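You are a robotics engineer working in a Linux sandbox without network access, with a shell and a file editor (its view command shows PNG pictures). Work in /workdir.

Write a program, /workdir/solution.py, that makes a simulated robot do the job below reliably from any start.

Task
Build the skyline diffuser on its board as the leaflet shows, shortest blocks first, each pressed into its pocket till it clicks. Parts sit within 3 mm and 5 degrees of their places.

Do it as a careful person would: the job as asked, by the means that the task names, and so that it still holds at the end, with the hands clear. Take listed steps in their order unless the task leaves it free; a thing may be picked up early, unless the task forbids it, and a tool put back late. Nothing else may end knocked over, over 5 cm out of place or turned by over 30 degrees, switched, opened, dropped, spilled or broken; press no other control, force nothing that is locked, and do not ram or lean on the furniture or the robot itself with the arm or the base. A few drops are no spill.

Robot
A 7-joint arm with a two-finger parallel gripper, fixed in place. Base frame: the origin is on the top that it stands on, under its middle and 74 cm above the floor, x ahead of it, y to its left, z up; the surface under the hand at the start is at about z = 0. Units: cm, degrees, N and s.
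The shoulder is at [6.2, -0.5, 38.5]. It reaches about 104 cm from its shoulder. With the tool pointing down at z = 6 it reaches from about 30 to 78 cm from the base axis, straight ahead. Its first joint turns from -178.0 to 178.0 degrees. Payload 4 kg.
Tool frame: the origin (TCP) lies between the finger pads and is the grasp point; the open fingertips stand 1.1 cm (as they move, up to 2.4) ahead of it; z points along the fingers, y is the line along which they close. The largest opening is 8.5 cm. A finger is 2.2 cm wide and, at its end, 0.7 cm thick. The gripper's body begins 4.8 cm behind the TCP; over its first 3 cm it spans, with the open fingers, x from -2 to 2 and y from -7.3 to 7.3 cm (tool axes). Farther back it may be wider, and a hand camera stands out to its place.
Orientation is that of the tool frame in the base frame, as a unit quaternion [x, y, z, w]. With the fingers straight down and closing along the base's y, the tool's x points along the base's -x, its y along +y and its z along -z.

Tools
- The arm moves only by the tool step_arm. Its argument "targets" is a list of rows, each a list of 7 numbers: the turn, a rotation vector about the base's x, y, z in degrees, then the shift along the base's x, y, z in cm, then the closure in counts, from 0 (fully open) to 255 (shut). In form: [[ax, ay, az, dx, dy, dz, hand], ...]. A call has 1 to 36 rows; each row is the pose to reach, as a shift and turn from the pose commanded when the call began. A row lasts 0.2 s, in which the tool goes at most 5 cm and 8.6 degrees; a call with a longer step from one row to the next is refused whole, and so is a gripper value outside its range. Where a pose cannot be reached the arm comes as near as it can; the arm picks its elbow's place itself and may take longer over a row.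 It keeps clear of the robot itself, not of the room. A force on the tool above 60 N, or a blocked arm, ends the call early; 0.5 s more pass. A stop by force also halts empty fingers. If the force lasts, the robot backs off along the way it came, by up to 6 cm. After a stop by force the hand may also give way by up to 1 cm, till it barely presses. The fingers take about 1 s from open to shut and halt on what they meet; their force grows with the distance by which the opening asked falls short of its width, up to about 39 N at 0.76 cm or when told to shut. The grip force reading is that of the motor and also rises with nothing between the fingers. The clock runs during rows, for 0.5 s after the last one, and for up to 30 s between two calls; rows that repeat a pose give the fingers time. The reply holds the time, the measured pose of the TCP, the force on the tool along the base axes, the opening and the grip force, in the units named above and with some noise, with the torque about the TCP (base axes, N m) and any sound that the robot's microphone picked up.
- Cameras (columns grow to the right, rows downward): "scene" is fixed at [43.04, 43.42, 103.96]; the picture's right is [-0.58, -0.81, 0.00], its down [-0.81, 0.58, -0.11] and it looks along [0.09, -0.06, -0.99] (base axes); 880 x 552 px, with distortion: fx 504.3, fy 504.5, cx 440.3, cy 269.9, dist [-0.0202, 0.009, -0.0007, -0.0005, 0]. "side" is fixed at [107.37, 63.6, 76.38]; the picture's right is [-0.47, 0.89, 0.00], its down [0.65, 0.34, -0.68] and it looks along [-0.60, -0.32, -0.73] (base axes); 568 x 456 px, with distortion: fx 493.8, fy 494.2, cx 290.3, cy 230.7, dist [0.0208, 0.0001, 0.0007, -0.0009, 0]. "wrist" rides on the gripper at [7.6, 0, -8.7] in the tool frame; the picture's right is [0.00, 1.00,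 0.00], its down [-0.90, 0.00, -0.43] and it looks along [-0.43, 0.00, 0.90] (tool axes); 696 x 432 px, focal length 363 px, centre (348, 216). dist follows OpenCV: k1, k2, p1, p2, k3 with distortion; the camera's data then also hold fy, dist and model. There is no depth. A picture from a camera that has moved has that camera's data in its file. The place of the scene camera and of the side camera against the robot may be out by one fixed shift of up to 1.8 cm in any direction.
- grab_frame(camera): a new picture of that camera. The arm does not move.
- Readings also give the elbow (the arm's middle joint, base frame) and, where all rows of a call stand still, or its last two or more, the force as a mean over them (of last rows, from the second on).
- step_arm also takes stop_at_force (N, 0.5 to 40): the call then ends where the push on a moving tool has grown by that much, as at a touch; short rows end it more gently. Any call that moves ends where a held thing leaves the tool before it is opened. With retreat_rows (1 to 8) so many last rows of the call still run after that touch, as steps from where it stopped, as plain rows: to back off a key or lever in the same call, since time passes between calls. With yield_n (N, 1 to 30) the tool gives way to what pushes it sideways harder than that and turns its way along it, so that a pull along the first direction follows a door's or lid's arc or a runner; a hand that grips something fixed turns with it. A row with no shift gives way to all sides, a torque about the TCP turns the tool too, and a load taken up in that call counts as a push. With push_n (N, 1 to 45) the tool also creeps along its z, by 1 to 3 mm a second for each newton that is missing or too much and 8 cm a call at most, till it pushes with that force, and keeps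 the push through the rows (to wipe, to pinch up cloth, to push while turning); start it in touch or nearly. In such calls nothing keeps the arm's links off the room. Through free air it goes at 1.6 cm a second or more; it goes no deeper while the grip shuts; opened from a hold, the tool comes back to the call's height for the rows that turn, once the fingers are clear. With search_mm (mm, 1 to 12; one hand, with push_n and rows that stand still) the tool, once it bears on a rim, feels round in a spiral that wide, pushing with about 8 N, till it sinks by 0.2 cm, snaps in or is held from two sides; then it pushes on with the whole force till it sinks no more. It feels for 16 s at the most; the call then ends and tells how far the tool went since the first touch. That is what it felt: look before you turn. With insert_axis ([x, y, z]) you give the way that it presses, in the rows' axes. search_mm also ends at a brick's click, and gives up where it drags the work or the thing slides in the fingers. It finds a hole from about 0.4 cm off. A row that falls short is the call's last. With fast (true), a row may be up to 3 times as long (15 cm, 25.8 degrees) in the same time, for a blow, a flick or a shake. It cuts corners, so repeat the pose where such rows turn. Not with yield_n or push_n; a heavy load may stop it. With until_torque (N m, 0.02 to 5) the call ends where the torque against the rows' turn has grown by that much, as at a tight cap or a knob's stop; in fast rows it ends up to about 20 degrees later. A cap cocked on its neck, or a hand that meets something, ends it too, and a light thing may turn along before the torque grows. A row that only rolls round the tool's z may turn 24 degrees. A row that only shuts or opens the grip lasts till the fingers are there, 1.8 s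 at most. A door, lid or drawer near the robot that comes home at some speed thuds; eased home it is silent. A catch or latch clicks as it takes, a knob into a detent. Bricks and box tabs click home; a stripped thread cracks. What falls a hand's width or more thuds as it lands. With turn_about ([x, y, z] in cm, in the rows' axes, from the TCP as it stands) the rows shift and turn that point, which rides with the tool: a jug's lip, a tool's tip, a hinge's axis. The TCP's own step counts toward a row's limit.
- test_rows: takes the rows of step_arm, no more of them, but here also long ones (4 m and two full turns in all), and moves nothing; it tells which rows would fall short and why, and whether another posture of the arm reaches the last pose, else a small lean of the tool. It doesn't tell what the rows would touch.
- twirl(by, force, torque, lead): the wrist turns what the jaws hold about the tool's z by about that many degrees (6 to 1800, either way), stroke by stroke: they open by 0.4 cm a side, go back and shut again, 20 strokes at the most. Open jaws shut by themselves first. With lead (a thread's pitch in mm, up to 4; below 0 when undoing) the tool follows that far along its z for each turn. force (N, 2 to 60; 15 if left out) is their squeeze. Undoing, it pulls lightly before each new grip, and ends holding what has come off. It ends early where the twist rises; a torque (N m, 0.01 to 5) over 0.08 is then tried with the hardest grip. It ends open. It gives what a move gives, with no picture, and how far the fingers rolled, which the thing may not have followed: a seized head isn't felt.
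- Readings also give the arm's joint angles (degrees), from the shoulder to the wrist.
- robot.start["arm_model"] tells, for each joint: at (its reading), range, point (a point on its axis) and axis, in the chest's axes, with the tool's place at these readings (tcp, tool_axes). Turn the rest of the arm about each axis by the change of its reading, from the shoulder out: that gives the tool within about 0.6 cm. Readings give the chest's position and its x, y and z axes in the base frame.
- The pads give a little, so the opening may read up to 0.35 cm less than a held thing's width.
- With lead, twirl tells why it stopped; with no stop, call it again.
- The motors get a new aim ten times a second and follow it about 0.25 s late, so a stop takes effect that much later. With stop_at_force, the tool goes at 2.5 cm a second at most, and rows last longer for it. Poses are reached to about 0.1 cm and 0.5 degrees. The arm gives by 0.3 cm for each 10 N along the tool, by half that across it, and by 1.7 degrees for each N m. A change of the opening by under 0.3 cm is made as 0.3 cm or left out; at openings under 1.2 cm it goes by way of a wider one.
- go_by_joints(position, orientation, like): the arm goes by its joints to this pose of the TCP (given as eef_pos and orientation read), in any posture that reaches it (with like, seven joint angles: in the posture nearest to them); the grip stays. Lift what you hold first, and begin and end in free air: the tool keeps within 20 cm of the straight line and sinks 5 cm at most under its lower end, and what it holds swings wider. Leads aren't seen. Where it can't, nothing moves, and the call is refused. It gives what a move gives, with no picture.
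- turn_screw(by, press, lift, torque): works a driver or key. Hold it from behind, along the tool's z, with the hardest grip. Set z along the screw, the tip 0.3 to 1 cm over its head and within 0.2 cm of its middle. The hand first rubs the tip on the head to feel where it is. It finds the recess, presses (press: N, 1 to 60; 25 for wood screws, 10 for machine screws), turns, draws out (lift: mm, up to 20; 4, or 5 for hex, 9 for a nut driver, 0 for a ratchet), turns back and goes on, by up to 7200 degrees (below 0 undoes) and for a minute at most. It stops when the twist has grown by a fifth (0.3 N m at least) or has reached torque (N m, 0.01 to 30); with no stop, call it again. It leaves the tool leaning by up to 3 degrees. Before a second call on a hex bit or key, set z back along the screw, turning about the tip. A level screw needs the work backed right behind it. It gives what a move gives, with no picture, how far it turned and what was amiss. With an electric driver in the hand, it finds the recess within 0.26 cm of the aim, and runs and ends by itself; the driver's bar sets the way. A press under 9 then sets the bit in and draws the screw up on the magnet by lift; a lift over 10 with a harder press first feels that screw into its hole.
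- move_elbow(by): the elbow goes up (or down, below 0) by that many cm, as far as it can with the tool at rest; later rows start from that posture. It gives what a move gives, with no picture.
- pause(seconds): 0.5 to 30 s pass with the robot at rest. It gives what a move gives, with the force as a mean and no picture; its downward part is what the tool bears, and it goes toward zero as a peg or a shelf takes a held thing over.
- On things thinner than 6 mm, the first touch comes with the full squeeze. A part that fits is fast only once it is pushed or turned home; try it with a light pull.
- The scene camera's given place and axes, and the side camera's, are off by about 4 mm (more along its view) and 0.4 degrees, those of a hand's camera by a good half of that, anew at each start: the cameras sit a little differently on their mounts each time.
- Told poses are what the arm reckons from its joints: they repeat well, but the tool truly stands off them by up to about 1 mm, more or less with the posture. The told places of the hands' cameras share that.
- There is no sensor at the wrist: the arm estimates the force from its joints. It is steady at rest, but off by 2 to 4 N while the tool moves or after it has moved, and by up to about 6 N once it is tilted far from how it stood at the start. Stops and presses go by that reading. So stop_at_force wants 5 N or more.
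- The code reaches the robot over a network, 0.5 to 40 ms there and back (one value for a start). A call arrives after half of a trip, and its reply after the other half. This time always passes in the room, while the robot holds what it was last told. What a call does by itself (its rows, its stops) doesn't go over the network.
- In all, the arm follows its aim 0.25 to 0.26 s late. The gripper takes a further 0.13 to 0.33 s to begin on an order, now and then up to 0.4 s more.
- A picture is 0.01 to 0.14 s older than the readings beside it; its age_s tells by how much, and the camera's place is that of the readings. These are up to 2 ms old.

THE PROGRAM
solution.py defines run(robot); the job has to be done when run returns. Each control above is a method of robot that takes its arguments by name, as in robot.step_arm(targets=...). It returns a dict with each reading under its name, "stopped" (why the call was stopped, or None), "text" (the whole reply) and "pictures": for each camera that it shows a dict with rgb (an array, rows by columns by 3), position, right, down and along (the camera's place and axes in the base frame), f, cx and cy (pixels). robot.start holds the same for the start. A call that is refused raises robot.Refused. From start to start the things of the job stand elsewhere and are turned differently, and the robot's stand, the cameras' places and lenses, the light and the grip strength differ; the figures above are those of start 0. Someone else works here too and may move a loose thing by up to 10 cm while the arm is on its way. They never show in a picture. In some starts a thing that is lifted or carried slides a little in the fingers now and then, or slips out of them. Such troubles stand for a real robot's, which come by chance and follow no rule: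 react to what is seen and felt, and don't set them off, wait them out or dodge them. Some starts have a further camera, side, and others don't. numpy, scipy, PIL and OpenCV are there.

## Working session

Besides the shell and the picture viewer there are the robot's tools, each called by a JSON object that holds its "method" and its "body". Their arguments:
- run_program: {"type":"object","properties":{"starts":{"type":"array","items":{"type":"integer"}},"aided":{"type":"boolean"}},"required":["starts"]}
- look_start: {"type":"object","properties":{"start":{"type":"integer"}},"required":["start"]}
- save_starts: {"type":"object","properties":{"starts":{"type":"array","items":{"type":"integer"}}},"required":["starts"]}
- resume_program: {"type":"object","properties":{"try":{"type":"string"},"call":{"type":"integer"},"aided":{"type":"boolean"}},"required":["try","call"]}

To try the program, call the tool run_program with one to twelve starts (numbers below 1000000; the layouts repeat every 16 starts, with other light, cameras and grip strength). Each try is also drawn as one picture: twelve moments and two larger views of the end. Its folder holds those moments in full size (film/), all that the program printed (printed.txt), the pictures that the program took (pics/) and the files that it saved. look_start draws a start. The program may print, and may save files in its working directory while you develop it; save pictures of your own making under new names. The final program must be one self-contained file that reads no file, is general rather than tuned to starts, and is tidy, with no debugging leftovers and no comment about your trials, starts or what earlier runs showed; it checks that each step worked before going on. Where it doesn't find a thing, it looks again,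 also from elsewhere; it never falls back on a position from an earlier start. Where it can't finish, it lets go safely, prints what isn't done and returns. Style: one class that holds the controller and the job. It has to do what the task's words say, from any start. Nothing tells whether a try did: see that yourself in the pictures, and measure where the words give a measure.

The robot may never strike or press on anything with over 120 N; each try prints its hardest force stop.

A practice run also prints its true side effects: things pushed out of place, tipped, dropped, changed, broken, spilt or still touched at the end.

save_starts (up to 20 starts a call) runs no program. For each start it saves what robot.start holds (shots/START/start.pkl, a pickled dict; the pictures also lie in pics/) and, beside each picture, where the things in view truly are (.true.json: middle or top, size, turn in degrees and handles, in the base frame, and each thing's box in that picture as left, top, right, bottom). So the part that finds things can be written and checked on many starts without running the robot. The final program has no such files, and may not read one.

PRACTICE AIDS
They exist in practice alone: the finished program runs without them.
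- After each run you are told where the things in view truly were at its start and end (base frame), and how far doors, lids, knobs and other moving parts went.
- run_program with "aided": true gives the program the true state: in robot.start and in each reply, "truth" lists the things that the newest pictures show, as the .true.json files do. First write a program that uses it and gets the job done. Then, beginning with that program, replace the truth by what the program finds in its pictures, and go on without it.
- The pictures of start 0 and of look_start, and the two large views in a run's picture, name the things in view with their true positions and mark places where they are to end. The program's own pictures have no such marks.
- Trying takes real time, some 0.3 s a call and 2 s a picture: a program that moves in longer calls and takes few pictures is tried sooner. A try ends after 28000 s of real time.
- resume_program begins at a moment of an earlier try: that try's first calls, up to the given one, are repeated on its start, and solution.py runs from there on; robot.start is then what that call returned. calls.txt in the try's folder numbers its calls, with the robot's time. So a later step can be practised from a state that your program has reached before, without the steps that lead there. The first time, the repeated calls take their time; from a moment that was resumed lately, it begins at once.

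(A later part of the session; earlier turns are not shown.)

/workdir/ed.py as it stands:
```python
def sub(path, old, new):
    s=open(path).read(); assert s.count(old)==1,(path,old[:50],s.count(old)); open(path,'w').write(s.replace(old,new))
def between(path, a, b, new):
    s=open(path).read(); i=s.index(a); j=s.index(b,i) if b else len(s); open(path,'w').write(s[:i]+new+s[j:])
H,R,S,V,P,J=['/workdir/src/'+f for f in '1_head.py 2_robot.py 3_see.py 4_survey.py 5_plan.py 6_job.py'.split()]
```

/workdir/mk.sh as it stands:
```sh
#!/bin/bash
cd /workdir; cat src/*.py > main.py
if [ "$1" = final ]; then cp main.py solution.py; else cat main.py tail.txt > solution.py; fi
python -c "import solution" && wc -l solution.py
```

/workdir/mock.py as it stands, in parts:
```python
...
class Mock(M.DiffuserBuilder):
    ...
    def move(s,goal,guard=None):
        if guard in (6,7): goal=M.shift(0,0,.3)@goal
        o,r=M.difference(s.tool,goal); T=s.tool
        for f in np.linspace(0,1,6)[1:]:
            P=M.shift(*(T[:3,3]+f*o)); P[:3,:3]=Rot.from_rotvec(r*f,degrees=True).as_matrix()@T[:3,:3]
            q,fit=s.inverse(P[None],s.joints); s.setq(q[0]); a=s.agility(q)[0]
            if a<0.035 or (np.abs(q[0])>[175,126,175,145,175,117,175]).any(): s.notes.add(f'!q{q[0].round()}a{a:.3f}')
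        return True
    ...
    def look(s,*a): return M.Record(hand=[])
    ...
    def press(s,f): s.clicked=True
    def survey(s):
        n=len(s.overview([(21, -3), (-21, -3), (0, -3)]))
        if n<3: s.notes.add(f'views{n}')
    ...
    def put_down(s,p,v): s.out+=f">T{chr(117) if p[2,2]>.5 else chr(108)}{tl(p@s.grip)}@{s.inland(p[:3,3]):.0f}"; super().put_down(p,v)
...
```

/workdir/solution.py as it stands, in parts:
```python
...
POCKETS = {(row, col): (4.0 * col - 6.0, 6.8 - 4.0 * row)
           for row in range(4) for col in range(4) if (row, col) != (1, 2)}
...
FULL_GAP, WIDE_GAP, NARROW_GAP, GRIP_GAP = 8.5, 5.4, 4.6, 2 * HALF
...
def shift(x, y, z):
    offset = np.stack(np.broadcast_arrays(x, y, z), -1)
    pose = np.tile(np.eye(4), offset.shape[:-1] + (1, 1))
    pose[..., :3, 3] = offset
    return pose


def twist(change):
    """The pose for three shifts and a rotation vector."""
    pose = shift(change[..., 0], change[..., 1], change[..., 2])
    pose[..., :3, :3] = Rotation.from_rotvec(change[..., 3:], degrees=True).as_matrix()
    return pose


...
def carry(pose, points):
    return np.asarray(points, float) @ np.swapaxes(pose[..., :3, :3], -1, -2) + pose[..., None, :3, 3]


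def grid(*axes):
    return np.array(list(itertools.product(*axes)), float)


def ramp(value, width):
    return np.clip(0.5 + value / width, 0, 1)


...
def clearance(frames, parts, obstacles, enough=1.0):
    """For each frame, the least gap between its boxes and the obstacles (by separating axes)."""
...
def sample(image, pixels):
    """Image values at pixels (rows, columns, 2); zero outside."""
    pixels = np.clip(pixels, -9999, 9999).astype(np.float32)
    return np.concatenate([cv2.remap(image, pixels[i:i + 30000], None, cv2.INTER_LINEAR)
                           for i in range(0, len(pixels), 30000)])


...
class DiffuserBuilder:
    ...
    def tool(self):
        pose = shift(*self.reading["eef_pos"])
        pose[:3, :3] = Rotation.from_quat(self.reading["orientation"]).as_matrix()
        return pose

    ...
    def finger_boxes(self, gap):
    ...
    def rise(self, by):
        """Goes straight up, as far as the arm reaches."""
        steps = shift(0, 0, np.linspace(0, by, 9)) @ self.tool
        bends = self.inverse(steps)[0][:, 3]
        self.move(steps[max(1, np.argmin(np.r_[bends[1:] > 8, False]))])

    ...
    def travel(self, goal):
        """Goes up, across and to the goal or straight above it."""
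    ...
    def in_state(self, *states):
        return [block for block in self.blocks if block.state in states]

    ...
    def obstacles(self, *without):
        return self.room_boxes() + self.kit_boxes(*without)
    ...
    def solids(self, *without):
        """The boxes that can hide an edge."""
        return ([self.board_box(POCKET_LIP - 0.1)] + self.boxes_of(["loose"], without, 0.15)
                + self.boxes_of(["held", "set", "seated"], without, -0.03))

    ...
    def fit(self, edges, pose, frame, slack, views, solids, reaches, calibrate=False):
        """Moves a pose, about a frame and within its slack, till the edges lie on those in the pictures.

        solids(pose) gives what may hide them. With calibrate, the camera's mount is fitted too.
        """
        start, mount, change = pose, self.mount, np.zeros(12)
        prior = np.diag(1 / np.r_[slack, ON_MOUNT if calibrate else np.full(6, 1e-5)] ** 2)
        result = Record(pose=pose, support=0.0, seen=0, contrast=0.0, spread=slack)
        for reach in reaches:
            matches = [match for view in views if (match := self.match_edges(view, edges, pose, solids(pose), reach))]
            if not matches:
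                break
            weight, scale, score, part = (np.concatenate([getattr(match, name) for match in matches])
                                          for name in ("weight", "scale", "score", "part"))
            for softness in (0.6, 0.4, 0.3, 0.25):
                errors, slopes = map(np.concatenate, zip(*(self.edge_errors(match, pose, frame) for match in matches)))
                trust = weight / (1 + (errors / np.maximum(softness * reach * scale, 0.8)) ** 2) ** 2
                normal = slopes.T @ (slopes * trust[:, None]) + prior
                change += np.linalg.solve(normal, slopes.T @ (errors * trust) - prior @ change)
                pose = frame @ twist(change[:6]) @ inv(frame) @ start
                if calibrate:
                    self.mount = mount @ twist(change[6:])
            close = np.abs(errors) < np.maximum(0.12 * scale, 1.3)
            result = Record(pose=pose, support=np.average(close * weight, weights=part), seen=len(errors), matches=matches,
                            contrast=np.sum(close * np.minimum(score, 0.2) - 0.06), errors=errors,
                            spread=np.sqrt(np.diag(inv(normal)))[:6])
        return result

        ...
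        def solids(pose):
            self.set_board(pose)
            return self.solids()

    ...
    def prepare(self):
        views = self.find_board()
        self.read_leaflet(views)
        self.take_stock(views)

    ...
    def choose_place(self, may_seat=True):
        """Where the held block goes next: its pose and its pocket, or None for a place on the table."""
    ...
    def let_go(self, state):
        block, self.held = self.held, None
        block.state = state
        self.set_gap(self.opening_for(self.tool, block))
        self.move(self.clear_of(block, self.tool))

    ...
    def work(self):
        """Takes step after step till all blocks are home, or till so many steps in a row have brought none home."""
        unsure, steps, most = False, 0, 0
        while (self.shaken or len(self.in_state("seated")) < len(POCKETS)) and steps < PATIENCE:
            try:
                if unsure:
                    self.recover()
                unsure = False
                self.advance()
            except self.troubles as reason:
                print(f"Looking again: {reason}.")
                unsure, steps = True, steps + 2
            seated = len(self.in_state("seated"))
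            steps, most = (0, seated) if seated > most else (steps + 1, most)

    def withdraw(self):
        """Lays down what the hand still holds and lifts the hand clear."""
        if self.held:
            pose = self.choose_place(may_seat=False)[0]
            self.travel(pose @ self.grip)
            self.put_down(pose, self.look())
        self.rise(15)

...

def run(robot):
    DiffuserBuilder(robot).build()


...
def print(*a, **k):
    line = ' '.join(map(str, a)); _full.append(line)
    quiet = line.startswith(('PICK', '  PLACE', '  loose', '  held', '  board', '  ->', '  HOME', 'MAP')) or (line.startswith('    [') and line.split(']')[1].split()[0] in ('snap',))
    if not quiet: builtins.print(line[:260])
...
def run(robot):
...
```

View /workdir/v/a.png

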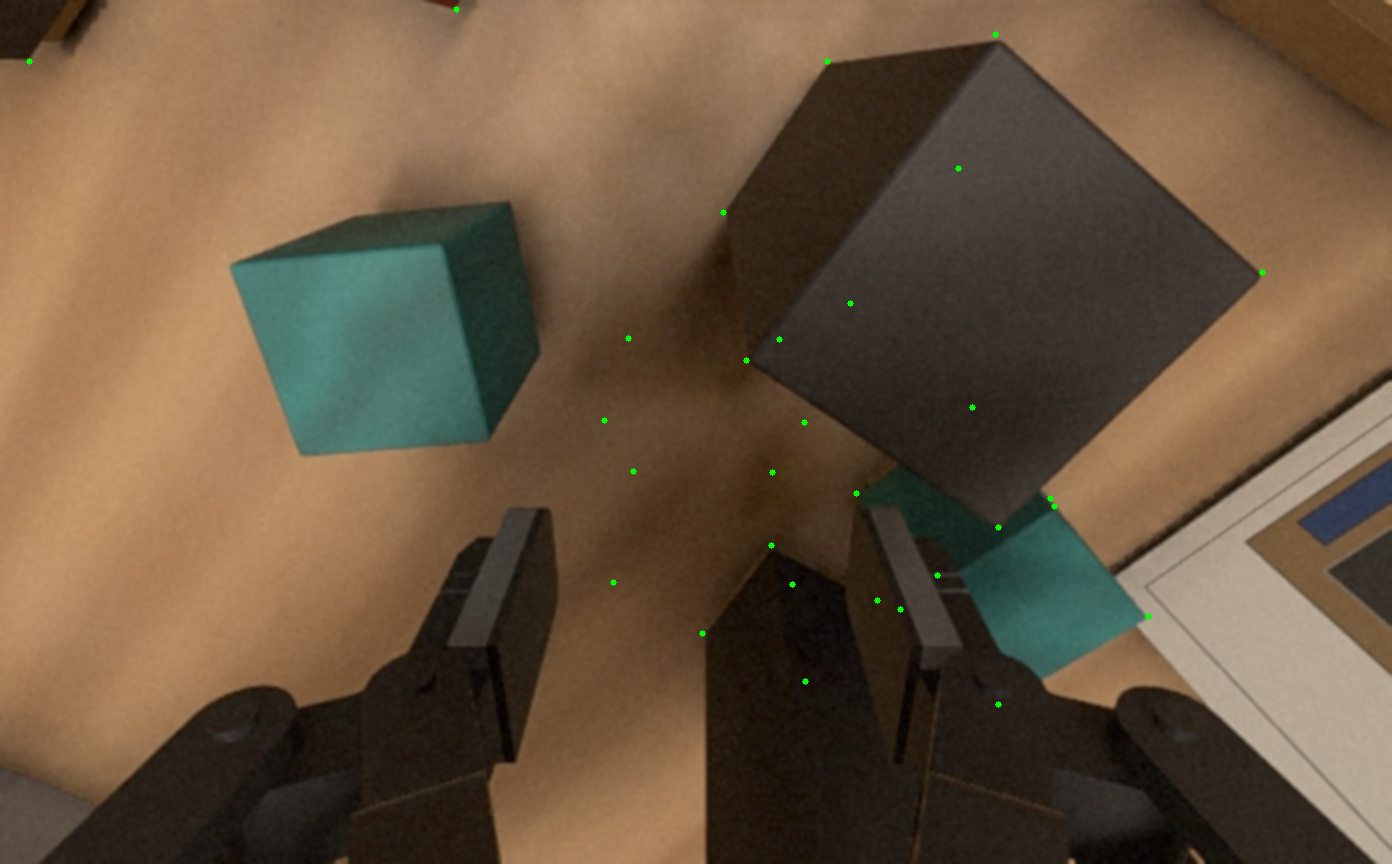

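```bash
cd /workdir && ./mk.sh final && awk 'length>120{print FILENAME": "FNR": "length": "$0}' src/*.py; python -m pyflakes solution.py 2>&1 | head; python - <<'E'
import ast,re,collections
src=open('/workdir/solution.py').read()
t=ast.parse(src)
names=[n.name for n in ast.walk(t) if isinstance(n,ast.FunctionDef)]+[x.id for n in t.body if isinstance(n,ast.Assign) for tg in n.targets for x in ast.walk(tg) if isinstance(x,ast.Name)]
for n in names:
    if len(re.findall(r'\b'+n+r'\b',src))<2: print('unused',n)
kw=collections.Counter(k.arg for n in ast.walk(t) if isinstance(n,ast.Call) and getattr(n.func,'id','')=='Record' for k in n.keywords)
for k in kw:
    if not re.search(r'\.'+k+r'\b',src) and '"'+k+'"' not in src: print('unused field',k)
for f in ast.walk(t):
    if isinstance(f,ast.FunctionDef):
        st={n.id for n in ast.walk(f) if isinstance(n,ast.Name) and isinstance(n.ctx,ast.Store)}|{a.arg for a in f.args.args}
        ld={n.id for n in ast.walk(f) if isinstance(n,ast.Name) and isinstance(n.ctx,ast.Load)}
        if st-ld-{'_','self'}: print(f.name,st-ld)
E
```

```text
1529 solution.py
src/3_see.py: 161: 121:             poses = self.sheet.pose @ twist(grid(*[np.arange(-12, 12.1, 1.5)] * 2, [0], [0], [0], np.arange(-28, 29, 4)))
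src/3_see.py: 282: 123:                 if fit.support > 0.6 and fit.seen > 25 and score > best and clearance(fit.pose[None], body, obstacles) > 0:
src/3_see.py: 333: 122:         inner, outer = (sum(sample(view.image, line + sign * out + k * side) for k in (-1, 0, 1)) / 3 for sign in (-1, 1))
src/3_see.py: 349: 133:                       weight=ramp(score[every, best] - 0.06, 0.08), paint=paint, part=part[keep] * np.where(paint == "wood", 0.1, 1))
src/3_see.py: 374: 123:             result = Record(pose=pose, support=np.average(close * weight, weights=part), seen=len(errors), matches=matches,
src/3_see.py: 384: 121:         pull = np.c_[match.normal, -(match.normal * seen[:, :2]).sum(1) / seen[:, 2]] * match.view.focal[0] / seen[:, 2:]
src/3_see.py: 388: 125:         return errors, np.c_[framed, degree * np.cross(carry(to_frame, seen), framed), -pull, -degree * np.cross(seen, pull)]
src/4_survey.py: 4: 123:         """Takes a wrist picture of a point, from the free pose nearest to the lean and spin asked; [] if there is none."""
src/5_plan.py: 165: 122:         room = [clearance(tool[None], self.finger_boxes(gap), self.obstacles(block))[0] for gap in (NARROW_GAP, WIDE_GAP)]
python3.13: No module named pyflakes
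unused __init__
unused field spread
unused field matches
unused field errors
```

```bash
cd /workdir && python - <<'E'
from ed import *
sub(S,'''            poses = self.sheet.pose @ twist(grid(*[np.arange(-12, 12.1, 1.5)] * 2, [0], [0], [0], np.arange(-28, 29, 4)))
''','''            offsets = np.arange(-12, 12.1, 1.5)
            poses = self.sheet.pose @ twist(grid(offsets, offsets, [0], [0], [0], np.arange(-28, 29, 4)))
''')
sub(S,'''                if fit.support > 0.6 and fit.seen > 25 and score > best and clearance(fit.pose[None], body, obstacles) > 0:
''','''                has_room = clearance(fit.pose[None], body, obstacles)[0] > 0
                if fit.support > 0.6 and fit.seen > 25 and has_room and score > best:
''')
sub(S,'''        inner, outer = (sum(sample(view.image, line + sign * out + k * side) for k in (-1, 0, 1)) / 3 for sign in (-1, 1))
''','''        inner, outer = (sum(sample(view.image, line + sign * out + k * side) for k in (-1, 0, 1)) / 3
                        for sign in (-1, 1))
''')
sub(S,'''                      weight=ramp(score[every, best] - 0.06, 0.08), paint=paint, part=part[keep] * np.where(paint == "wood", 0.1, 1))
''','''                      weight=ramp(score[every, best] - 0.06, 0.08), part=part[keep] * np.where(paint == "wood", 0.1, 1))
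''')
sub(S,'''        result = Record(pose=pose, support=0.0, seen=0, contrast=0.0, spread=slack)
''','''        result = Record(pose=pose, support=0.0, seen=0, contrast=0.0)
''')
sub(S,'''            result = Record(pose=pose, support=np.average(close * weight, weights=part), seen=len(errors), matches=matches,
                            contrast=np.sum(close * np.minimum(score, 0.2) - 0.06), errors=errors,
                            spread=np.sqrt(np.diag(inv(normal)))[:6])
''','''            result = Record(pose=pose, support=np.average(close * weight, weights=part), seen=len(errors),
                            contrast=np.sum(close * np.minimum(score, 0.2) - 0.06))
''')
sub(S,'''        pull = np.c_[match.normal, -(match.normal * seen[:, :2]).sum(1) / seen[:, 2]] * match.view.focal[0] / seen[:, 2:]
        to_frame = inv(frame) @ eye
        framed = pull @ to_frame[:3, :3].T
        degree = np.radians(1)
        return errors, np.c_[framed, degree * np.cross(carry(to_frame, seen), framed), -pull, -degree * np.cross(seen, pull)]
''','''        pull = np.c_[match.normal, -(match.normal * seen[:, :2]).sum(1) / seen[:, 2]]
        pull *= match.view.focal[0] / seen[:, 2:]
        to_frame = inv(frame) @ eye
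        framed = pull @ to_frame[:3, :3].T
        return errors, np.c_[framed, np.radians(np.cross(carry(to_frame, seen), framed)),
                             -pull, -np.radians(np.cross(seen, pull))]
''')
sub(S,'''        solids(pose) gives what may hide them. With calibrate, the camera's mount is fitted too.
''','''        solids(pose) gives what may hide them. With calibrate, the camera's mount is fitted too. The result
        tells how many edge points were seen, the share of them that support the pose, and their contrast.
''')
sub(V,'''"""Takes a wrist picture of a point, from the free pose nearest to the lean and spin asked; [] if there is none."""''',
'''"""A list with one wrist picture of a point, from near the lean and spin asked; empty if no pose is free."""''')
sub(P,'''        room = [clearance(tool[None], self.finger_boxes(gap), self.obstacles(block))[0] for gap in (NARROW_GAP, WIDE_GAP)]
        return WIDE_GAP if room[1] > min(room[0] - 0.05, 0.3) else NARROW_GAP
''','''        narrow, wide = (clearance(tool[None], self.finger_boxes(gap), self.obstacles(block))[0]
                        for gap in (NARROW_GAP, WIDE_GAP))
        return WIDE_GAP if wide > min(narrow - 0.05, 0.3) else NARROW_GAP
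''')
between(J,'    def withdraw(self):','def run(robot)','''    def lay_down(self):
        """Lays what the hand still holds on a free spot of the table."""
        if self.held:
            pose = self.choose_place(may_seat=False)[0]
            self.travel(pose @ self.grip)
            self.put_down(pose, self.look())

    def withdraw(self):
        """Lifts the hand clear. A block that found no free spot is first set on whatever is under it."""
        if self.held:
            self.move(shift(0, 0, -self.tool[2, 3]) @ self.tool, guard=6)
            self.let_go("loose")
        self.rise(15)

    def build(self):
        for stage in (self.work, self.lay_down, self.withdraw):
            try:
                stage()
            except self.troubles as reason:
                print(f"Stopped: {reason}.")
        home = [block.cell for block in self.in_state("seated")]
        left = [f"row {row + 1}, column {col + 1}" for row, col in POCKETS if (row, col) not in home]
        print(f"Not done: no block has clicked home in {'; '.join(left)}." if left else "The diffuser is built.")


''')
sub(J,'''        unsure, steps, most = False, 0, 0
''','''        self.prepare()
        unsure, steps, most = False, 0, 0
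''')
sub(J,'''"""Takes step after step till all blocks are home, or till so many steps in a row have brought none home."""''',
'''"""Looks round, then goes on till all blocks are home, or till many steps in a row have brought none home."""''')
E
sed -i 's/    def survey(s):/    def prepare(s): pass\n    def survey(s):/' mock.py
./mk.sh final; awk 'length>120{print FILENAME": "FNR": "length": "$0}' src/*.py; grep -n "match\.paint\|\.paint\b" solution.py; grep -n -B2 -A1 "# ------" solution.py | cut -c1-100; python mock.py 0 '[0]' '[3,13]'
```

```text
1540 solution.py
573:        for paint in {part.paint for part in patches}:
574:            points, normals, weights = (np.concatenate([getattr(part, name) for part in patches if part.paint == paint])
627:        votes = [{paint: self.votes(view, paint) for paint in {part.paint for part in patches}} for view in views]
201-        self.doubtful, self.jammed, self.shaken = [], [], set()
202-
203:    # ---------------------------------------------------------------- the arm and the hand
204-
--
432-        self.move(shift(0, 0, lifts[1]) @ goal)
433-
434:    # ---------------------------------------------------------------- the model of the table
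435-
--
495-    def obstacles(self, *without):
496-        return self.room_boxes() + self.kit_boxes(*without)
497:    # ---------------------------------------------------------------- pictures
498-
--
566-        return vote.astype(np.float32)
567-
568:    # ---------------------------------------------------------------- finding things by their p
569-
--
785-        return COUNT[colour] - sum(block.colour == colour for block in self.blocks)
786-
787:    # ---------------------------------------------------------------- fitting things by their e
788-
--
917-        return fit
918-
919:    # ---------------------------------------------------------------- looking round
920-
--
1058-
1059-
1060:    # ---------------------------------------------------------------- planning
1061-
--
1225-        return WIDE_GAP if wide > min(narrow - 0.05, 0.3) else NARROW_GAP
1226-
1227:    # ---------------------------------------------------------------- taking a block
1228-
--
1285-        self.rise(6)
1286-
1287:    # ---------------------------------------------------------------- placing a block
1288-
--
1457-        self.press_home(block, self.touching(self.top_of(block), self.attempted))
1458-
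1459:    # ---------------------------------------------------------------- the job
1460-
3 0 15 9s  y y0/>0 y23/>23 t0>Tu0@21 y t t t8/>8 r r8/>8 r15>15 r23/>23 b b8>8 b0/>0 b  
13 0 15 4s  y0/>0 y8>8 y0/>0 y23/>23 t8/>8 t t8>7 r0/>0 r0/>0 r15/>15 r15/>15 b b0/>0 b8/>8 b  
```

```bash
cd /workdir && python - <<'E'
import glob
fs=sorted(glob.glob('src/*.py'))
for i,f in enumerate(fs):
    s=open(f).read().strip('\n')+'\n'
    s+={0:'\n\n',len(fs)-1:''}.get(i,'\n')
    open(f,'w').write(s)
E
./mk.sh final; python - <<'E'
import re
s=open('/workdir/solution.py').read()
for m in re.finditer(r'\n{3,}(.*)',s):
    if not m.group(1).startswith(('def ','class ')): print(repr(m.group(0)[:60]))
E
sed -n 168,182p solution.py; cp solution.py final_v1.py
```

```text
1540 solution.py
'\n\n\nQUARTERS = turn("z", np.arange(0, 360, 90))'
                                faces=np.array([-2 * half[j] * axes[k] if flat else 2 * a * half[k] * axes[j],
                                                2 * b * half[j] * axes[k]])))
    return found


def patch(paint, points, weight, normal=(0, 0, 1)):
    """Surface points that speak for a pose (against it, with a weight below 0) where they show a paint."""
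    return Record(paint=paint, points=points, weights=np.full(len(points), weight / len(points)),
                  normals=np.tile(np.array(normal, float), (len(points), 1)))


class DiffuserBuilder:
    """The robot's controller and the job. A step that goes wrong raises RuntimeError and is planned anew."""

    def __init__(self, robot):
```

{"method": "run_program", "body": {"starts": [512,513,514,515,516,517,518,519,520,521,522,523]}}

```text
start 512: the program ran to its end; ended at 1090 s after 651 calls; force stops 0; side effects: none; picture: runs/016_start512/film.png
truly, at the start (base frame, cm): diffuser board middle [55.2, 21.6, 2.2], turned -174.0 degrees; yellow block middle [50.4, 42.1, 1.8], turned 108.0 degrees; yellow block middle [80.7, 38.2, 1.8], turned 165.0 degrees; yellow block middle [43.3, 40.9, 1.8], turned -149.0 degrees; yellow block middle [71.1, 13.5, 1.8], turned -154.0 degrees; teal block middle [70.4, 32.5, 1.9], turned 73.0 degrees; teal block middle [26.2, 26.9, 1.9], turned 110.0 degrees; teal block middle [41.3, 10.8, 3.0], turned 177.0 degrees; red block middle [60.7, 42.2, 4.3], turned -139.0 degrees; red block middle [78.0, 21.3, 4.3], turned -162.0 degrees; red block middle [39.5, 31.8, 4.3], turned -172.0 degrees; red block middle [73.9, 2.0, 4.3], turned 167.0 degrees; black block middle [32.6, 39.6, 5.5], turned 167.0 degrees; black block middle [77.0, 29.0, 5.5], turned -166.0 degrees; black block middle [37.6, 23.4, 5.5], turned -173.0 degrees; black block middle [33.4, 12.7, 5.5], turned 175.0 degrees
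truly, at the end (base frame, cm): diffuser board middle [55.2, 21.6, 2.2], turned -174.0 degrees; yellow block middle [57.1, 23.0, 5.1], turned 96.0 degrees; yellow block middle [60.6, 27.4, 5.1], turned 6.0 degrees; yellow block middle [57.9, 15.1, 5.1], turned -84.0 degrees; yellow block middle [49.1, 22.2, 5.1], turned -174.0 degrees; teal block middle [61.4, 19.5, 6.3], turned -174.0 degrees; teal block middle [52.7, 26.6, 6.3], turned -84.0 degrees; teal block middle [49.9, 14.3, 6.3], turned -174.0 degrees; red block middle [61.8, 15.5, 7.6], turned -84.0 degrees; red block middle [56.6, 27.0, 7.6], turned -175.0 degrees; red block middle [49.5, 18.2, 7.6], turned 96.0 degrees; red block middle [53.1, 22.6, 7.6], turned -174.0 degrees; black block middle [48.7, 26.2, 8.8], turned 96.0 degrees; black block middle [53.9, 14.7, 8.8], turned -174.0 degrees; black block middle [57.5, 19.1, 8.8], turned -84.0 degrees; black block middle [61.0, 23.4, 8.8], turned 6.0 degrees
Looking again: the teal block or a neighbour is not where it was.
The diffuser is built.

start 513: the program ran to its end; ended at 2868 s after 1210 calls; force stops 0; side effects: none; picture: runs/016_start513/film.png
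truly, at the start (base frame, cm): diffuser board middle [44.1, -36.6, 2.2], turned 130.0 degrees; yellow block middle [45.3, -13.2, 1.8], turned 146.0 degrees; yellow block middle [71.2, -41.7, 1.8], turned -75.0 degrees; yellow block middle [27.6, -15.0, 1.8], turned 163.0 degrees; yellow block middle [42.8, -58.8, 1.8], turned 152.0 degrees; teal block middle [56.8, -44.7, 3.0], turned 127.0 degrees; teal block middle [22.5, -18.9, 3.0], turned 142.0 degrees; teal block middle [27.1, -43.7, 3.0], turned 103.0 degrees; red block middle [62.6, -39.7, 4.3], turned 113.0 degrees; red block middle [54.1, -50.7, 4.3], turned 140.0 degrees; red block middle [35.6, -23.3, 4.3], turned 128.0 degrees; red block middle [53.0, -61.6, 1.9], turned -98.0 degrees; black block middle [32.8, -7.6, 5.5], turned 117.0 degrees; black block middle [62.6, -50.9, 5.5], turned 143.0 degrees; black block middle [30.4, -28.1, 5.5], turned -168.0 degrees; black block middle [19.5, -26.2, 5.5], turned 124.0 degrees
truly, at the end (base frame, cm): diffuser board middle [44.1, -36.6, 2.2], turned 130.0 degrees; yellow block middle [40.2, -42.5, 5.1], turned -140.0 degrees; yellow block middle [46.3, -37.4, 5.1], turned -140.0 degrees; yellow block middle [52.0, -37.8, 5.1], turned 130.0 degrees; yellow block middle [41.2, -31.2, 5.1], turned 130.0 degrees; teal block middle [45.8, -43.0, 6.3], turned 130.0 degrees; teal block middle [35.1, -36.4, 6.3], turned 40.0 degrees; teal block middle [46.8, -31.7, 6.3], turned -50.0 degrees; red block middle [38.1, -33.8, 7.6], turned 130.0 degrees; red block middle [42.8, -45.6, 7.6], turned -140.0 degrees; red block middle [49.4, -34.8, 7.6], turned 40.0 degrees; red block middle [43.8, -34.3, 7.6], turned 130.0 degrees; black block middle [37.6, -39.5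, 8.8], turned 130.0 degrees; black block middle [43.3, -39.9, 8.8], turned -140.0 degrees; black block middle [44.2, -28.7, 8.8], turned -140.0 degrees; black block middle [48.9, -40.4, 8.8], turned -140.0 degrees
Looking again: the yellow block or a neighbour is not where it was.
Looking again: the yellow block or a neighbour is not where it was.
Looking again: the hand stopped short of its goal: stopped in row 16: the force on the tool changed by as much as was asked; the commanded pose now lies on the row's line, as far along as the tool got.
Looking again: the board is not where it was.
Looking again: the teal block or a neighbour is not where it was.
Looking again: the teal block or a neighbour is not where it was.
Looking again: no teal block is to be seen.
Looking again: the hand stopped short of its goal: stopped in row 6: the force on the tool changed by as much as was asked; the commanded pose now lies on the row's line, as far along as the tool got.
Looking again: the teal block or a neighbour is not where it was.
Looking again: no teal block is to be seen.
Looking again: the hand stopped short of its goal: stopped in row 6: the force on the tool changed by as much as was asked; the commanded pose now lies on the row's line, as far along as the tool got.
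Looking again: the board is not where it was.
Looking again: the board is not where it was.
The diffuser is built.

start 514: the program ran to its end; ended at 1063 s after 620 calls; force stops 0; side effects: none; picture: runs/016_start514/film.png
truly, at the start (base frame, cm): diffuser board middle [43.2, 37.1, 2.2], turned -132.0 degrees; yellow block middle [16.5, 38.5, 1.8], turned -59.0 degrees; yellow block middle [42.6, 67.5, 1.8], turned 118.0 degrees; yellow block middle [24.9, 17.8, 1.8], turned -115.0 degrees; yellow block middle [60.1, 40.8, 1.8], turned -141.0 degrees; teal block middle [48.2, 54.4, 3.0], turned -172.0 degrees; teal block middle [24.5, 31.7, 3.0], turned -117.0 degrees; teal block middle [37.6, 19.0, 3.0], turned -114.0 degrees; red block middle [35.2, 58.8, 4.3], turned -137.0 degrees; red block middle [55.0, 51.7, 4.3], turned -112.0 degrees; red block middle [23.3, 43.7, 4.3], turned -151.0 degrees; red block middle [65.1, 48.9, 1.9], turned -174.0 degrees; black block middle [14.5, 23.3, 5.5], turned -148.0 degrees; black block middle [52.4, 59.8, 5.5], turned -143.0 degrees; black block middle [31.5, 26.6, 1.9], turned -175.0 degrees; black block middle [29.1, 12.6, 5.5], turned -147.0 degrees
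truly, at the end (base frame, cm): diffuser board middle [43.2, 37.1, 2.2], turned -132.0 degrees; yellow block middle [49.6, 34.0, 5.1], turned 47.0 degrees; yellow block middle [43.7, 39.4, 5.1], turned 138.0 degrees; yellow block middle [43.4, 45.1, 5.1], turned -132.0 degrees; yellow block middle [38.3, 33.5, 5.1], turned -132.0 degrees; teal block middle [49.3, 39.7, 6.3], turned -43.0 degrees; teal block middle [44.2, 28.1, 6.3], turned -43.0 degrees; teal block middle [38.0, 39.2, 6.3], turned 138.0 degrees; red block middle [41.2, 30.8, 7.6], turned -132.0 degrees; red block middle [52.3, 37.0, 7.6], turned -43.0 degrees; red block middle [41.0, 36.5, 7.6], turned 138.0 degrees; red block middle [40.7, 42.1, 7.6], turned -42.0 degrees; black block middle [46.6, 36.7, 8.8], turned -42.0 degrees; black block middle [35.3, 36.2, 8.8], turned -133.0 degrees; black block middle [46.4, 42.4, 8.8], turned -43.0 degrees; black block middle [46.9, 31.1, 8.8], turned -42.0 degrees
The diffuser is built.

start 515: the program ran to its end; ended at 873 s after 538 calls; force stops 0; side effects: none; picture: runs/016_start515/film.png
truly, at the start (base frame, cm): diffuser board middle [62.1, 3.4, 2.2], turned 177.0 degrees; yellow block middle [46.2, 13.4, 1.8], turned 150.0 degrees; yellow block middle [86.2, 8.5, 1.8], turned -42.0 degrees; yellow block middle [40.4, 2.1, 1.8], turned 159.0 degrees; yellow block middle [74.1, -12.5, 1.8], turned -170.0 degrees; teal block middle [77.3, 4.3, 3.0], turned 172.0 degrees; teal block middle [38.4, -4.4, 3.0], turned -166.0 degrees; teal block middle [41.7, -12.9, 3.0], turned 173.0 degrees; red block middle [76.4, 13.5, 4.3], turned 177.0 degrees; red block middle [86.1, -2.9, 4.3], turned 167.0 degrees; red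 block middle [47.5, -1.2, 4.3], turned -152.0 degrees; red block middle [84.1, -8.9, 4.3], turned -173.0 degrees; black block middle [36.7, 10.0, 5.5], turned -174.0 degrees; black block middle [77.7, -4.0, 5.5], turned -177.0 degrees; black block middle [55.6, -12.2, 5.5], turned 171.0 degrees; black block middle [34.5, -13.3, 5.5], turned -164.0 degrees
truly, at the end (base frame, cm): diffuser board middle [62.1, 3.4, 2.2], turned 177.0 degrees; yellow block middle [63.8, -3.5, 5.1], turned 177.0 degrees; yellow block middle [64.2, 4.5, 5.1], turned 177.0 degrees; yellow block middle [68.3, 8.3, 5.1], turned 87.0 degrees; yellow block middle [56.2, 4.9, 5.1], turned 177.0 degrees; teal block middle [68.0, 0.3, 6.3], turned 177.0 degrees; teal block middle [55.8, -3.1, 6.3], turned -3.0 degrees; teal block middle [60.3, 8.7, 6.3], turned 87.0 degrees; red block middle [67.8, -3.7, 7.6], turned -93.0 degrees; red block middle [60.2, 4.7, 7.6], turned 87.0 degrees; red block middle [56.0, 0.9, 7.6], turned 177.0 degrees; red block middle [64.3, 8.5, 7.6], turned 177.0 degrees; black block middle [64.0, 0.5, 8.8], turned -93.0 degrees; black block middle [56.3, 8.9, 8.8], turned 177.0 degrees; black block middle [59.8, -3.3, 8.8], turned -93.0 degrees; black block middle [68.1, 4.3, 8.8], turned 87.0 degrees
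Looking again: the yellow block or a neighbour is not where it was.
The diffuser is built.

start 516: the program ran to its end; ended at 894 s after 548 calls; force stops 0; side effects: none; picture: runs/016_start516/film.png
truly, at the start (base frame, cm): diffuser board middle [26.3, -46.2, 2.2], turned 137.0 degrees; yellow block middle [21.3, -28.3, 1.8], turned 1.0 degrees; yellow block middle [57.0, -53.8, 1.8], turned 134.0 degrees; yellow block middle [16.0, -23.9, 1.8], turned 130.0 degrees; yellow block middle [30.9, -62.9, 1.8], turned -98.0 degrees; teal block middle [43.9, -40.9, 3.0], turned 136.0 degrees; teal block middle [11.2, -29.7, 3.0], turned 162.0 degrees; teal block middle [9.0, -41.7, 3.0], turned 135.0 degrees; red block middle [52.2, -43.6, 4.3], turned 157.0 degrees; red block middle [43.3, -63.0, 4.3], turned 101.0 degrees; red block middle [32.2, -29.9, 4.3], turned 150.0 degrees; red block middle [37.6, -68.6, 4.3], turned 121.0 degrees; black block middle [24.3, -16.9, 5.5], turned 142.0 degrees; black block middle [48.7, -55.4, 5.5], turned 128.0 degrees; black block middle [17.3, -36.0, 5.5], turned 137.0 degrees; black block middle [6.1, -34.7, 5.5], turned 125.0 degrees
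truly, at the end (base frame, cm): diffuser board middle [26.3, -46.2, 2.2], turned 137.0 degrees; yellow block middle [23.2, -52.6, 5.1], turned 47.0 degrees; yellow block middle [34.2, -46.4, 5.1], turned 47.0 degrees; yellow block middle [28.6, -46.7, 5.1], turned -43.0 degrees; yellow block middle [22.7, -41.3, 5.1], turned -133.0 degrees; teal block middle [28.3, -41.0, 6.3], turned 47.0 degrees; teal block middle [28.8, -52.3, 6.3], turned -42.0 degrees; teal block middle [17.3, -47.2, 6.3], turned 137.0 degrees; red block middle [20.0, -44.2, 7.6], turned 137.0 degrees; red block middle [26.1, -55.3, 7.6], turned -132.0 degrees; red block middle [25.6, -44.0, 7.6], turned 47.0 degrees; red block middle [31.3, -43.7, 7.6], turned 47.0 degrees; black block middle [31.5, -49.4, 8.8], turned 47.0 degrees; black block middle [20.2, -49.9, 8.8], turned -133.0 degrees; black block middle [25.4, -38.3, 8.8], turned 137.0 degrees; black block middle [25.9, -49.6, 8.8], turned -42.0 degrees
Looking again: the black block slipped out of the fingers.
The diffuser is built.

start 517: the program ran to its end; ended at 1419 s after 821 calls; force stops 0; side effects: none; picture: runs/016_start517/film.png
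truly, at the start (base frame, cm): diffuser board middle [29.0, -48.1, 2.2], turned 138.0 degrees; yellow block middle [33.8, -27.6, 1.8], turned -34.0 degrees; yellow block middle [59.2, -50.3, 1.8], turned -43.0 degrees; yellow block middle [23.9, -33.2, 1.8], turned 132.0 degrees; yellow block middle [34.8, -63.5, 1.8], turned -135.0 degrees; teal block middle [44.5, -55.5, 1.9], turned 138.0 degrees; teal block middle [12.1, -23.5, 1.9], turned -147.0 degrees; teal block middle [11.7, -45.3, 3.0], turned 122.0 degrees; red block middle [47.8, -43.4, 4.3], turned 128.0 degrees; red block middle [50.4, -60.9, 4.3], turned 138.0 degrees; red block middle [38.5, -34.1, 4.3], turned 146.0 degrees; red block middle [39.8, -73.7, 4.3], turned 167.0 degrees; black block middle [26.4, -23.4, 5.5], turned 142.0 degrees; black block middle [41.4, -61.0, 5.5], turned 160.0 degrees; black block middle [18.5, -37.7, 5.5], turned 140.0 degrees; black block middle [8.1, -36.0, 5.5], turned 102.0 degrees
truly, at the end (base frame, cm): diffuser board middle [29.0, -48.1, 2.2], turned 138.0 degrees; yellow block middle [31.2, -48.5, 5.1], turned -132.0 degrees; yellow block middle [25.3, -43.2, 5.1], turned -42.0 degrees; yellow block middle [25.9, -54.5, 5.1], turned -42.0 degrees; yellow block middle [36.9, -48.2, 5.1], turned -132.0 degrees; teal block middle [30.9, -42.9, 6.3], turned 138.0 degrees; teal block middle [31.6, -54.1, 6.3], turned 48.0 degrees; teal block middle [19.9, -49.1, 6.3], turned 138.0 degrees; red block middle [28.3, -45.8, 7.6], turned 48.0 degrees; red block middle [33.9, -45.5, 7.6], turned 138.0 degrees; red block middle [22.6, -46.2, 7.6], turned 138.0 degrees; red block middle [28.9, -57.1, 7.6], turned -132.0 degrees; black block middle [34.2,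 -51.2, 8.8], turned 138.0 degrees; black block middle [28.6, -51.5, 8.8], turned -132.0 degrees; black block middle [22.9, -51.8, 8.8], turned -132.0 degrees; black block middle [27.9, -40.2, 8.8], turned 138.0 degrees
Looking again: the teal block slipped out of the fingers.
Looking again: the teal block slipped out of the fingers.
Looking again: the red block slipped out of the fingers.
Looking again: the black block slipped out of the fingers.
The diffuser is built.

start 518: the program ran to its end; ended at 1088 s after 649 calls; force stops 0; side effects: none; picture: runs/016_start518/film.png
truly, at the start (base frame, cm): diffuser board middle [55.9, -6.0, 2.2], turned -177.0 degrees; yellow block middle [48.7, 9.2, 1.8], turned -74.0 degrees; yellow block middle [75.3, 7.1, 1.8], turned 171.0 degrees; yellow block middle [29.8, 1.1, 1.8], turned 172.0 degrees; yellow block middle [71.7, -14.9, 1.8], turned -175.0 degrees; teal block middle [73.0, -0.1, 3.0], turned 155.0 degrees; teal block middle [29.4, -10.2, 1.9], turned 126.0 degrees; teal block middle [40.2, -19.3, 3.0], turned 154.0 degrees; red block middle [62.0, 11.8, 4.3], turned 173.0 degrees; red block middle [72.9, -7.9, 4.3], turned -177.0 degrees; red block middle [40.6, 0.2, 4.3], turned -177.0 degrees; red block middle [82.5, -13.3, 4.3], turned -172.0 degrees; black block middle [29.5, 9.2, 5.5], turned 175.0 degrees; black block middle [79.1, -1.8, 5.5], turned 175.0 degrees; black block middle [41.8, -8.4, 5.5], turned 173.0 degrees; black block middle [30.9, -19.2, 5.5], turned 153.0 degrees
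truly, at the end (base frame, cm): diffuser board middle [55.9, -6.0, 2.2], turned -177.0 degrees; yellow block middle [49.9, -5.2, 5.1], turned -87.0 degrees; yellow block middle [61.6, -0.5, 5.1], turned -177.0 degrees; yellow block middle [57.8, -4.7, 5.1], turned -87.0 degrees; yellow block middle [58.3, -12.7, 5.1], turned 3.0 degrees; teal block middle [62.1, -8.5, 6.3], turned -87.0 degrees; teal block middle [50.3, -13.2, 6.3], turned 3.0 degrees; teal block middle [53.6, -1.0, 6.3], turned 93.0 degrees; red block middle [53.8, -5.0, 7.6], turned 93.0 degrees; red block middle [50.1, -9.2, 7.6], turned -176.0 degrees; red block middle [62.3, -12.5, 7.6], turned 3.0 degrees; red block middle [57.6, -0.7, 7.6], turned -87.0 degrees; black block middle [61.8, -4.5, 8.8], turned 93.0 degrees; black block middle [58.1, -8.7, 8.8], turned -87.0 degrees; black block middle [54.3, -12.9, 8.8], turned -87.0 degrees; black block middle [49.6, -1.2, 8.8], turned -177.0 degrees
Looking again: the black block slipped out of the fingers.
Looking again: the red block slipped out of the fingers.
Looking again: the red block slipped out of the fingers.
The diffuser is built.

start 519: the program ran to its end; ended at 1261 s after 734 calls; force stops 0; side effects: none; picture: runs/016_start519/film.png
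truly, at the start (base frame, cm): diffuser board middle [32.3, -39.9, 2.2], turned 135.0 degrees; yellow block middle [32.8, -16.1, 1.8], turned 148.0 degrees; yellow block middle [60.1, -46.1, 1.8], turned 161.0 degrees; yellow block middle [24.6, -13.9, 1.8], turned 110.0 degrees; yellow block middle [33.8, -58.9, 1.8], turned 146.0 degrees; teal block middle [44.7, -47.8, 3.0], turned 111.0 degrees; teal block middle [10.5, -23.0, 1.9], turned 37.0 degrees; teal block middle [14.0, -38.1, 1.9], turned -39.0 degrees; red block middle [50.0, -42.8, 1.9], turned -67.0 degrees; red block middle [39.5, -53.2, 4.3], turned 138.0 degrees; red block middle [41.1, -25.2, 4.3], turned 107.0 degrees; red block middle [42.6, -63.1, 4.3], turned 125.0 degrees; black block middle [27.9, -20.7, 5.5], turned 142.0 degrees; black block middle [52.4, -55.8, 5.5], turned 141.0 degrees; black block middle [21.0, -31.9, 1.9], turned 20.0 degrees; black block middle [6.4, -30.4, 5.5], turned 110.0 degrees
truly, at the end (base frame, cm): diffuser board middle [32.2, -39.8, 2.2], turned 135.0 degrees; yellow block middle [28.8, -46.0, 5.1], turned 135.0 degrees; yellow block middle [28.8, -34.7, 5.1], turned 135.0 degrees; yellow block middle [40.1, -40.4, 5.1], turned -135.0 degrees; yellow block middle [34.5, -40.4, 5.1], turned 45.0 degrees; teal block middle [34.5, -34.7, 6.3], turned -45.0 degrees; teal block middle [34.4, -46.0, 6.3], turned -45.0 degrees; teal block middle [23.1, -40.3, 6.3], turned 135.0 degrees; red block middle [37.3, -37.6, 7.6], turned 135.0 degrees; red block middle [31.6, -48.9, 7.6], turned -45.0 degrees; red block middle [26.0, -37.5, 7.6], turned 134.0 degrees; red block middle [31.6, -37.5, 7.6], turned 45.0 degrees; black block middle [26.0, -43.2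, 8.8], turned -135.0 degrees; black block middle [31.7, -31.9, 8.8], turned 134.0 degrees; black block middle [37.3, -43.2, 8.8], turned -46.0 degrees; black block middle [31.6, -43.2, 8.8], turned -135.0 degrees
Looking again: the teal block or a neighbour is not where it was.
The diffuser is built.

start 520: the program ran to its end; ended at 857 s after 538 calls; force stops 0; side effects: none; picture: runs/016_start520/film.png
truly, at the start (base frame, cm): diffuser board middle [63.2, -6.4, 2.2], turned 179.0 degrees; yellow block middle [49.0, 13.2, 1.8], turned -78.0 degrees; yellow block middle [81.4, 7.8, 1.8], turned -146.0 degrees; yellow block middle [34.7, 2.0, 1.8], turned -172.0 degrees; yellow block middle [81.1, -14.4, 1.8], turned 159.0 degrees; teal block middle [78.7, -0.9, 3.0], turned 167.0 degrees; teal block middle [42.3, -6.7, 3.0], turned 179.0 degrees; teal block middle [48.5, -14.4, 3.0], turned 171.0 degrees; red block middle [73.8, 10.2, 4.3], turned 169.0 degrees; red block middle [77.2, -6.9, 4.3], turned -173.0 degrees; red block middle [44.4, -0.7, 4.3], turned -166.0 degrees; red block middle [79.8, -22.7, 4.3], turned -171.0 degrees; black block middle [38.2, 12.0, 5.5], turned -177.0 degrees; black block middle [86.8, 0.2, 5.5], turned 160.0 degrees; black block middle [49.7, -7.8, 5.5], turned 175.0 degrees; black block middle [38.8, -14.4, 5.5], turned -163.0 degrees
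truly, at the end (base frame, cm): diffuser board middle [63.2, -6.4, 2.2], turned 179.0 degrees; yellow block middle [57.2, -5.1, 5.1], turned -91.0 degrees; yellow block middle [69.3, -1.3, 5.1], turned 179.0 degrees; yellow block middle [65.1, -13.2, 5.1], turned -91.0 degrees; yellow block middle [65.2, -5.2, 5.1], turned 179.0 degrees; teal block middle [57.1, -13.1, 6.3], turned 89.0 degrees; teal block middle [69.1, -9.3, 6.3], turned -1.0 degrees; teal block middle [61.3, -1.2, 6.3], turned 179.0 degrees; red block middle [61.2, -5.2, 7.6], turned 88.0 degrees; red block middle [65.3, -1.2, 7.6], turned 179.0 degrees; red block middle [57.1, -9.1, 7.6], turned 179.0 degrees; red block middle [69.1, -13.3, 7.6], turned 179.0 degrees; black block middle [57.3, -1.1, 8.8], turned 179.0 degrees; black block middle [69.2, -5.3, 8.8], turned 89.0 degrees; black block middle [65.1, -9.2, 8.8], turned -91.0 degrees; black block middle [61.1, -13.2, 8.8], turned -91.0 degrees
The diffuser is built.

start 521: the program ran to its end; ended at 913 s after 554 calls; force stops 0; side effects: none; picture: runs/016_start521/film.png
truly, at the start (base frame, cm): diffuser board middle [59.1, -8.3, 2.2], turned -178.0 degrees; yellow block middle [46.4, 6.7, 1.8], turned 158.0 degrees; yellow block middle [80.9, 4.9, 1.8], turned 174.0 degrees; yellow block middle [33.5, -5.0, 1.8], turned -172.0 degrees; yellow block middle [76.9, -20.3, 1.8], turned 178.0 degrees; teal block middle [75.3, -4.1, 3.0], turned 149.0 degrees; teal block middle [38.3, -12.6, 3.0], turned -166.0 degrees; teal block middle [41.3, -20.2, 3.0], turned -174.0 degrees; red block middle [73.5, 2.1, 4.3], turned 175.0 degrees; red block middle [73.2, -12.1, 4.3], turned -159.0 degrees;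 red block middle [45.4, -7.1, 4.3], turned -175.0 degrees; red block middle [85.6, -19.6, 4.3], turned 161.0 degrees; black block middle [36.2, 3.5, 5.5], turned -167.0 degrees; black block middle [84.8, -5.8, 5.5], turned 167.0 degrees; black block middle [45.0, -13.8, 5.5], turned -171.0 degrees; black block middle [33.2, -19.1, 5.5], turned -159.0 degrees
truly, at the end (base frame, cm): diffuser board middle [59.1, -8.3, 2.2], turned -178.0 degrees; yellow block middle [53.0, -7.4, 5.1], turned -178.0 degrees; yellow block middle [61.0, -7.1, 5.1], turned -178.0 degrees; yellow block middle [61.3, -15.1, 5.1], turned 2.0 degrees; yellow block middle [64.8, -2.9, 5.1], turned 92.0 degrees; teal block middle [65.2, -10.9, 6.3], turned -178.0 degrees; teal block middle [56.8, -3.2, 6.3], turned 92.0 degrees; teal block middle [53.3, -15.4, 6.3], turned -178.0 degrees; red block middle [53.2, -11.4, 7.6], turned -177.0 degrees; red block middle [65.3, -14.9, 7.6], turned -87.0 degrees; red block middle [57.0, -7.2, 7.6], turned -178.0 degrees; red block middle [60.8, -3.1, 7.6], turned 92.0 degrees; black block middle [61.2, -11.1, 8.8], turned -87.0 degrees; black block middle [65.0, -6.9, 8.8], turned 92.0 degrees; black block middle [52.9, -3.4, 8.8], turned -177.0 degrees; black block middle [57.3, -15.2, 8.8], turned 3.0 degrees
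Looking again: the yellow block or a neighbour is not where it was.
The diffuser is built.

start 522: the program ran to its end; ended at 941 s after 591 calls; force stops 0; side effects: none; picture: runs/016_start522/film.png
truly, at the start (base frame, cm): diffuser board middle [54.5, -1.3, 2.2], turned 180.0 degrees; yellow block middle [44.6, 12.8, 1.8], turned -178.0 degrees; yellow block middle [73.4, 3.8, 1.8], turned 157.0 degrees; yellow block middle [31.3, 8.2, 1.8], turned -164.0 degrees; yellow block middle [70.8, -14.2, 1.8], turned 144.0 degrees; teal block middle [72.3, 11.7, 3.0], turned -167.0 degrees; teal block middle [33.2, -4.1, 3.0], turned -161.0 degrees; teal block middle [39.7, -12.4, 3.0], turned 169.0 degrees; red block middle [68.8, 18.4, 4.3], turned -173.0 degrees; red block middle [83.3, -0.9, 4.3], turned 180.0 degrees; red block middle [39.3, 5.1, 4.3], turned -171.0 degrees; red block middle [73.0, -4.1, 4.3], turned -148.0 degrees; black block middle [35.2, 16.8, 5.5], turned 161.0 degrees; black block middle [80.2, 5.6, 5.5], turned -179.0 degrees; black block middle [41.0, -2.0, 5.5], turned -179.0 degrees; black block middle [32.4, -12.6, 5.5], turned 156.0 degrees
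truly, at the end (base frame, cm): diffuser board middle [54.5, -1.3, 2.2], turned 179.0 degrees; yellow block middle [56.4, -8.1, 5.1], turned 179.0 degrees; yellow block middle [56.5, -0.1, 5.1], turned 89.0 degrees; yellow block middle [60.6, 3.9, 5.1], turned 89.0 degrees; yellow block middle [48.5, 0.0, 5.1], turned 179.0 degrees; teal block middle [48.4, -8.0, 6.3], turned -91.0 degrees; teal block middle [60.5, -4.1, 6.3], turned -91.0 degrees; teal block middle [52.6, 4.0, 6.3], turned 89.0 degrees; red block middle [48.5, -4.0, 7.6], turned 179.0 degrees; red block middle [56.6, 3.9, 7.6], turned 179.0 degrees; red block middle [52.5, 0.0, 7.6], turned -1.0 degrees; red block middle [60.4, -8.1, 7.6], turned -91.0 degrees; black block middle [60.5, -0.1, 8.8], turned 89.0 degrees; black block middle [56.5, -4.1, 8.8], turned -91.0 degrees; black block middle [52.4, -8.0, 8.8], turned -91.0 degrees; black block middle [48.6, 4.0, 8.8], turned 89.0 degrees
Looking again: the black block slipped out of the fingers.
The diffuser is built.

start 523: the program ran to its end; ended at 862 s after 532 calls; force stops 0; side effects: none; picture: runs/016_start523/film.png
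truly, at the start (base frame, cm): diffuser board middle [25.0, -46.0, 2.2], turned 127.0 degrees; yellow block middle [29.0, -19.5, 1.8], turned 3.0 degrees; yellow block middle [50.0, -51.0, 1.8], turned 155.0 degrees; yellow block middle [19.4, -21.4, 1.8], turned 134.0 degrees; yellow block middle [31.9, -64.3, 1.8], turned 155.0 degrees; teal block middle [43.5, -37.3, 3.0], turned 139.0 degrees; teal block middle [11.6, -28.3, 3.0], turned 141.0 degrees; teal block middle [6.8, -42.3, 3.0], turned 136.0 degrees; red block middle [51.8, -42.1, 4.3], turned 117.0 degrees; red block middle [38.9, -57.9, 4.3], turned 137.0 degrees; red block middle [21.9, -28.5, 4.3], turned 139.0 degrees; red block middle [42.9, -65.0, 4.3], turned 103.0 degrees; black block middle [23.1, -16.4, 5.5], turned 144.0 degrees; black block middle [47.8, -57.6, 5.5], turned 123.0 degrees; black block middle [15.9, -34.4, 5.5], turned 129.0 degrees; black block middle [6.0, -33.2, 5.5], turned 140.0 degrees
truly, at the end (base frame, cm): diffuser board middle [25.0, -45.9, 2.2], turned 127.0 degrees; yellow block middle [32.7, -47.6, 5.1], turned -143.0 degrees; yellow block middle [20.8, -51.6, 5.1], turned -53.0 degrees; yellow block middle [27.1, -46.8, 5.1], turned 37.0 degrees; yellow block middle [22.3, -40.4, 5.1], turned -143.0 degrees; teal block middle [27.9, -41.2, 6.3], turned 37.0 degrees; teal block middle [26.4, -52.4, 6.3], turned -143.0 degrees; teal block middle [15.9, -45.2, 6.3], turned 127.0 degrees; red block middle [19.1, -42.8, 7.6], turned 127.0 degrees; red block middle [30.3, -44.4, 7.6], turned 127.0 degrees; red block middle [24.7, -43.6, 7.6], turned 127.0 degrees; red block middle [23.2, -54.8, 7.6], turned -143.0 degrees; black block middle [29.6, -50.0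, 8.8], turned -53.0 degrees; black block middle [18.4, -48.4, 8.8], turned -143.0 degrees; black block middle [25.5, -38.0, 8.8], turned 127.0 degrees; black block middle [24.0, -49.2, 8.8], turned -53.0 degrees
The diffuser is built.
```

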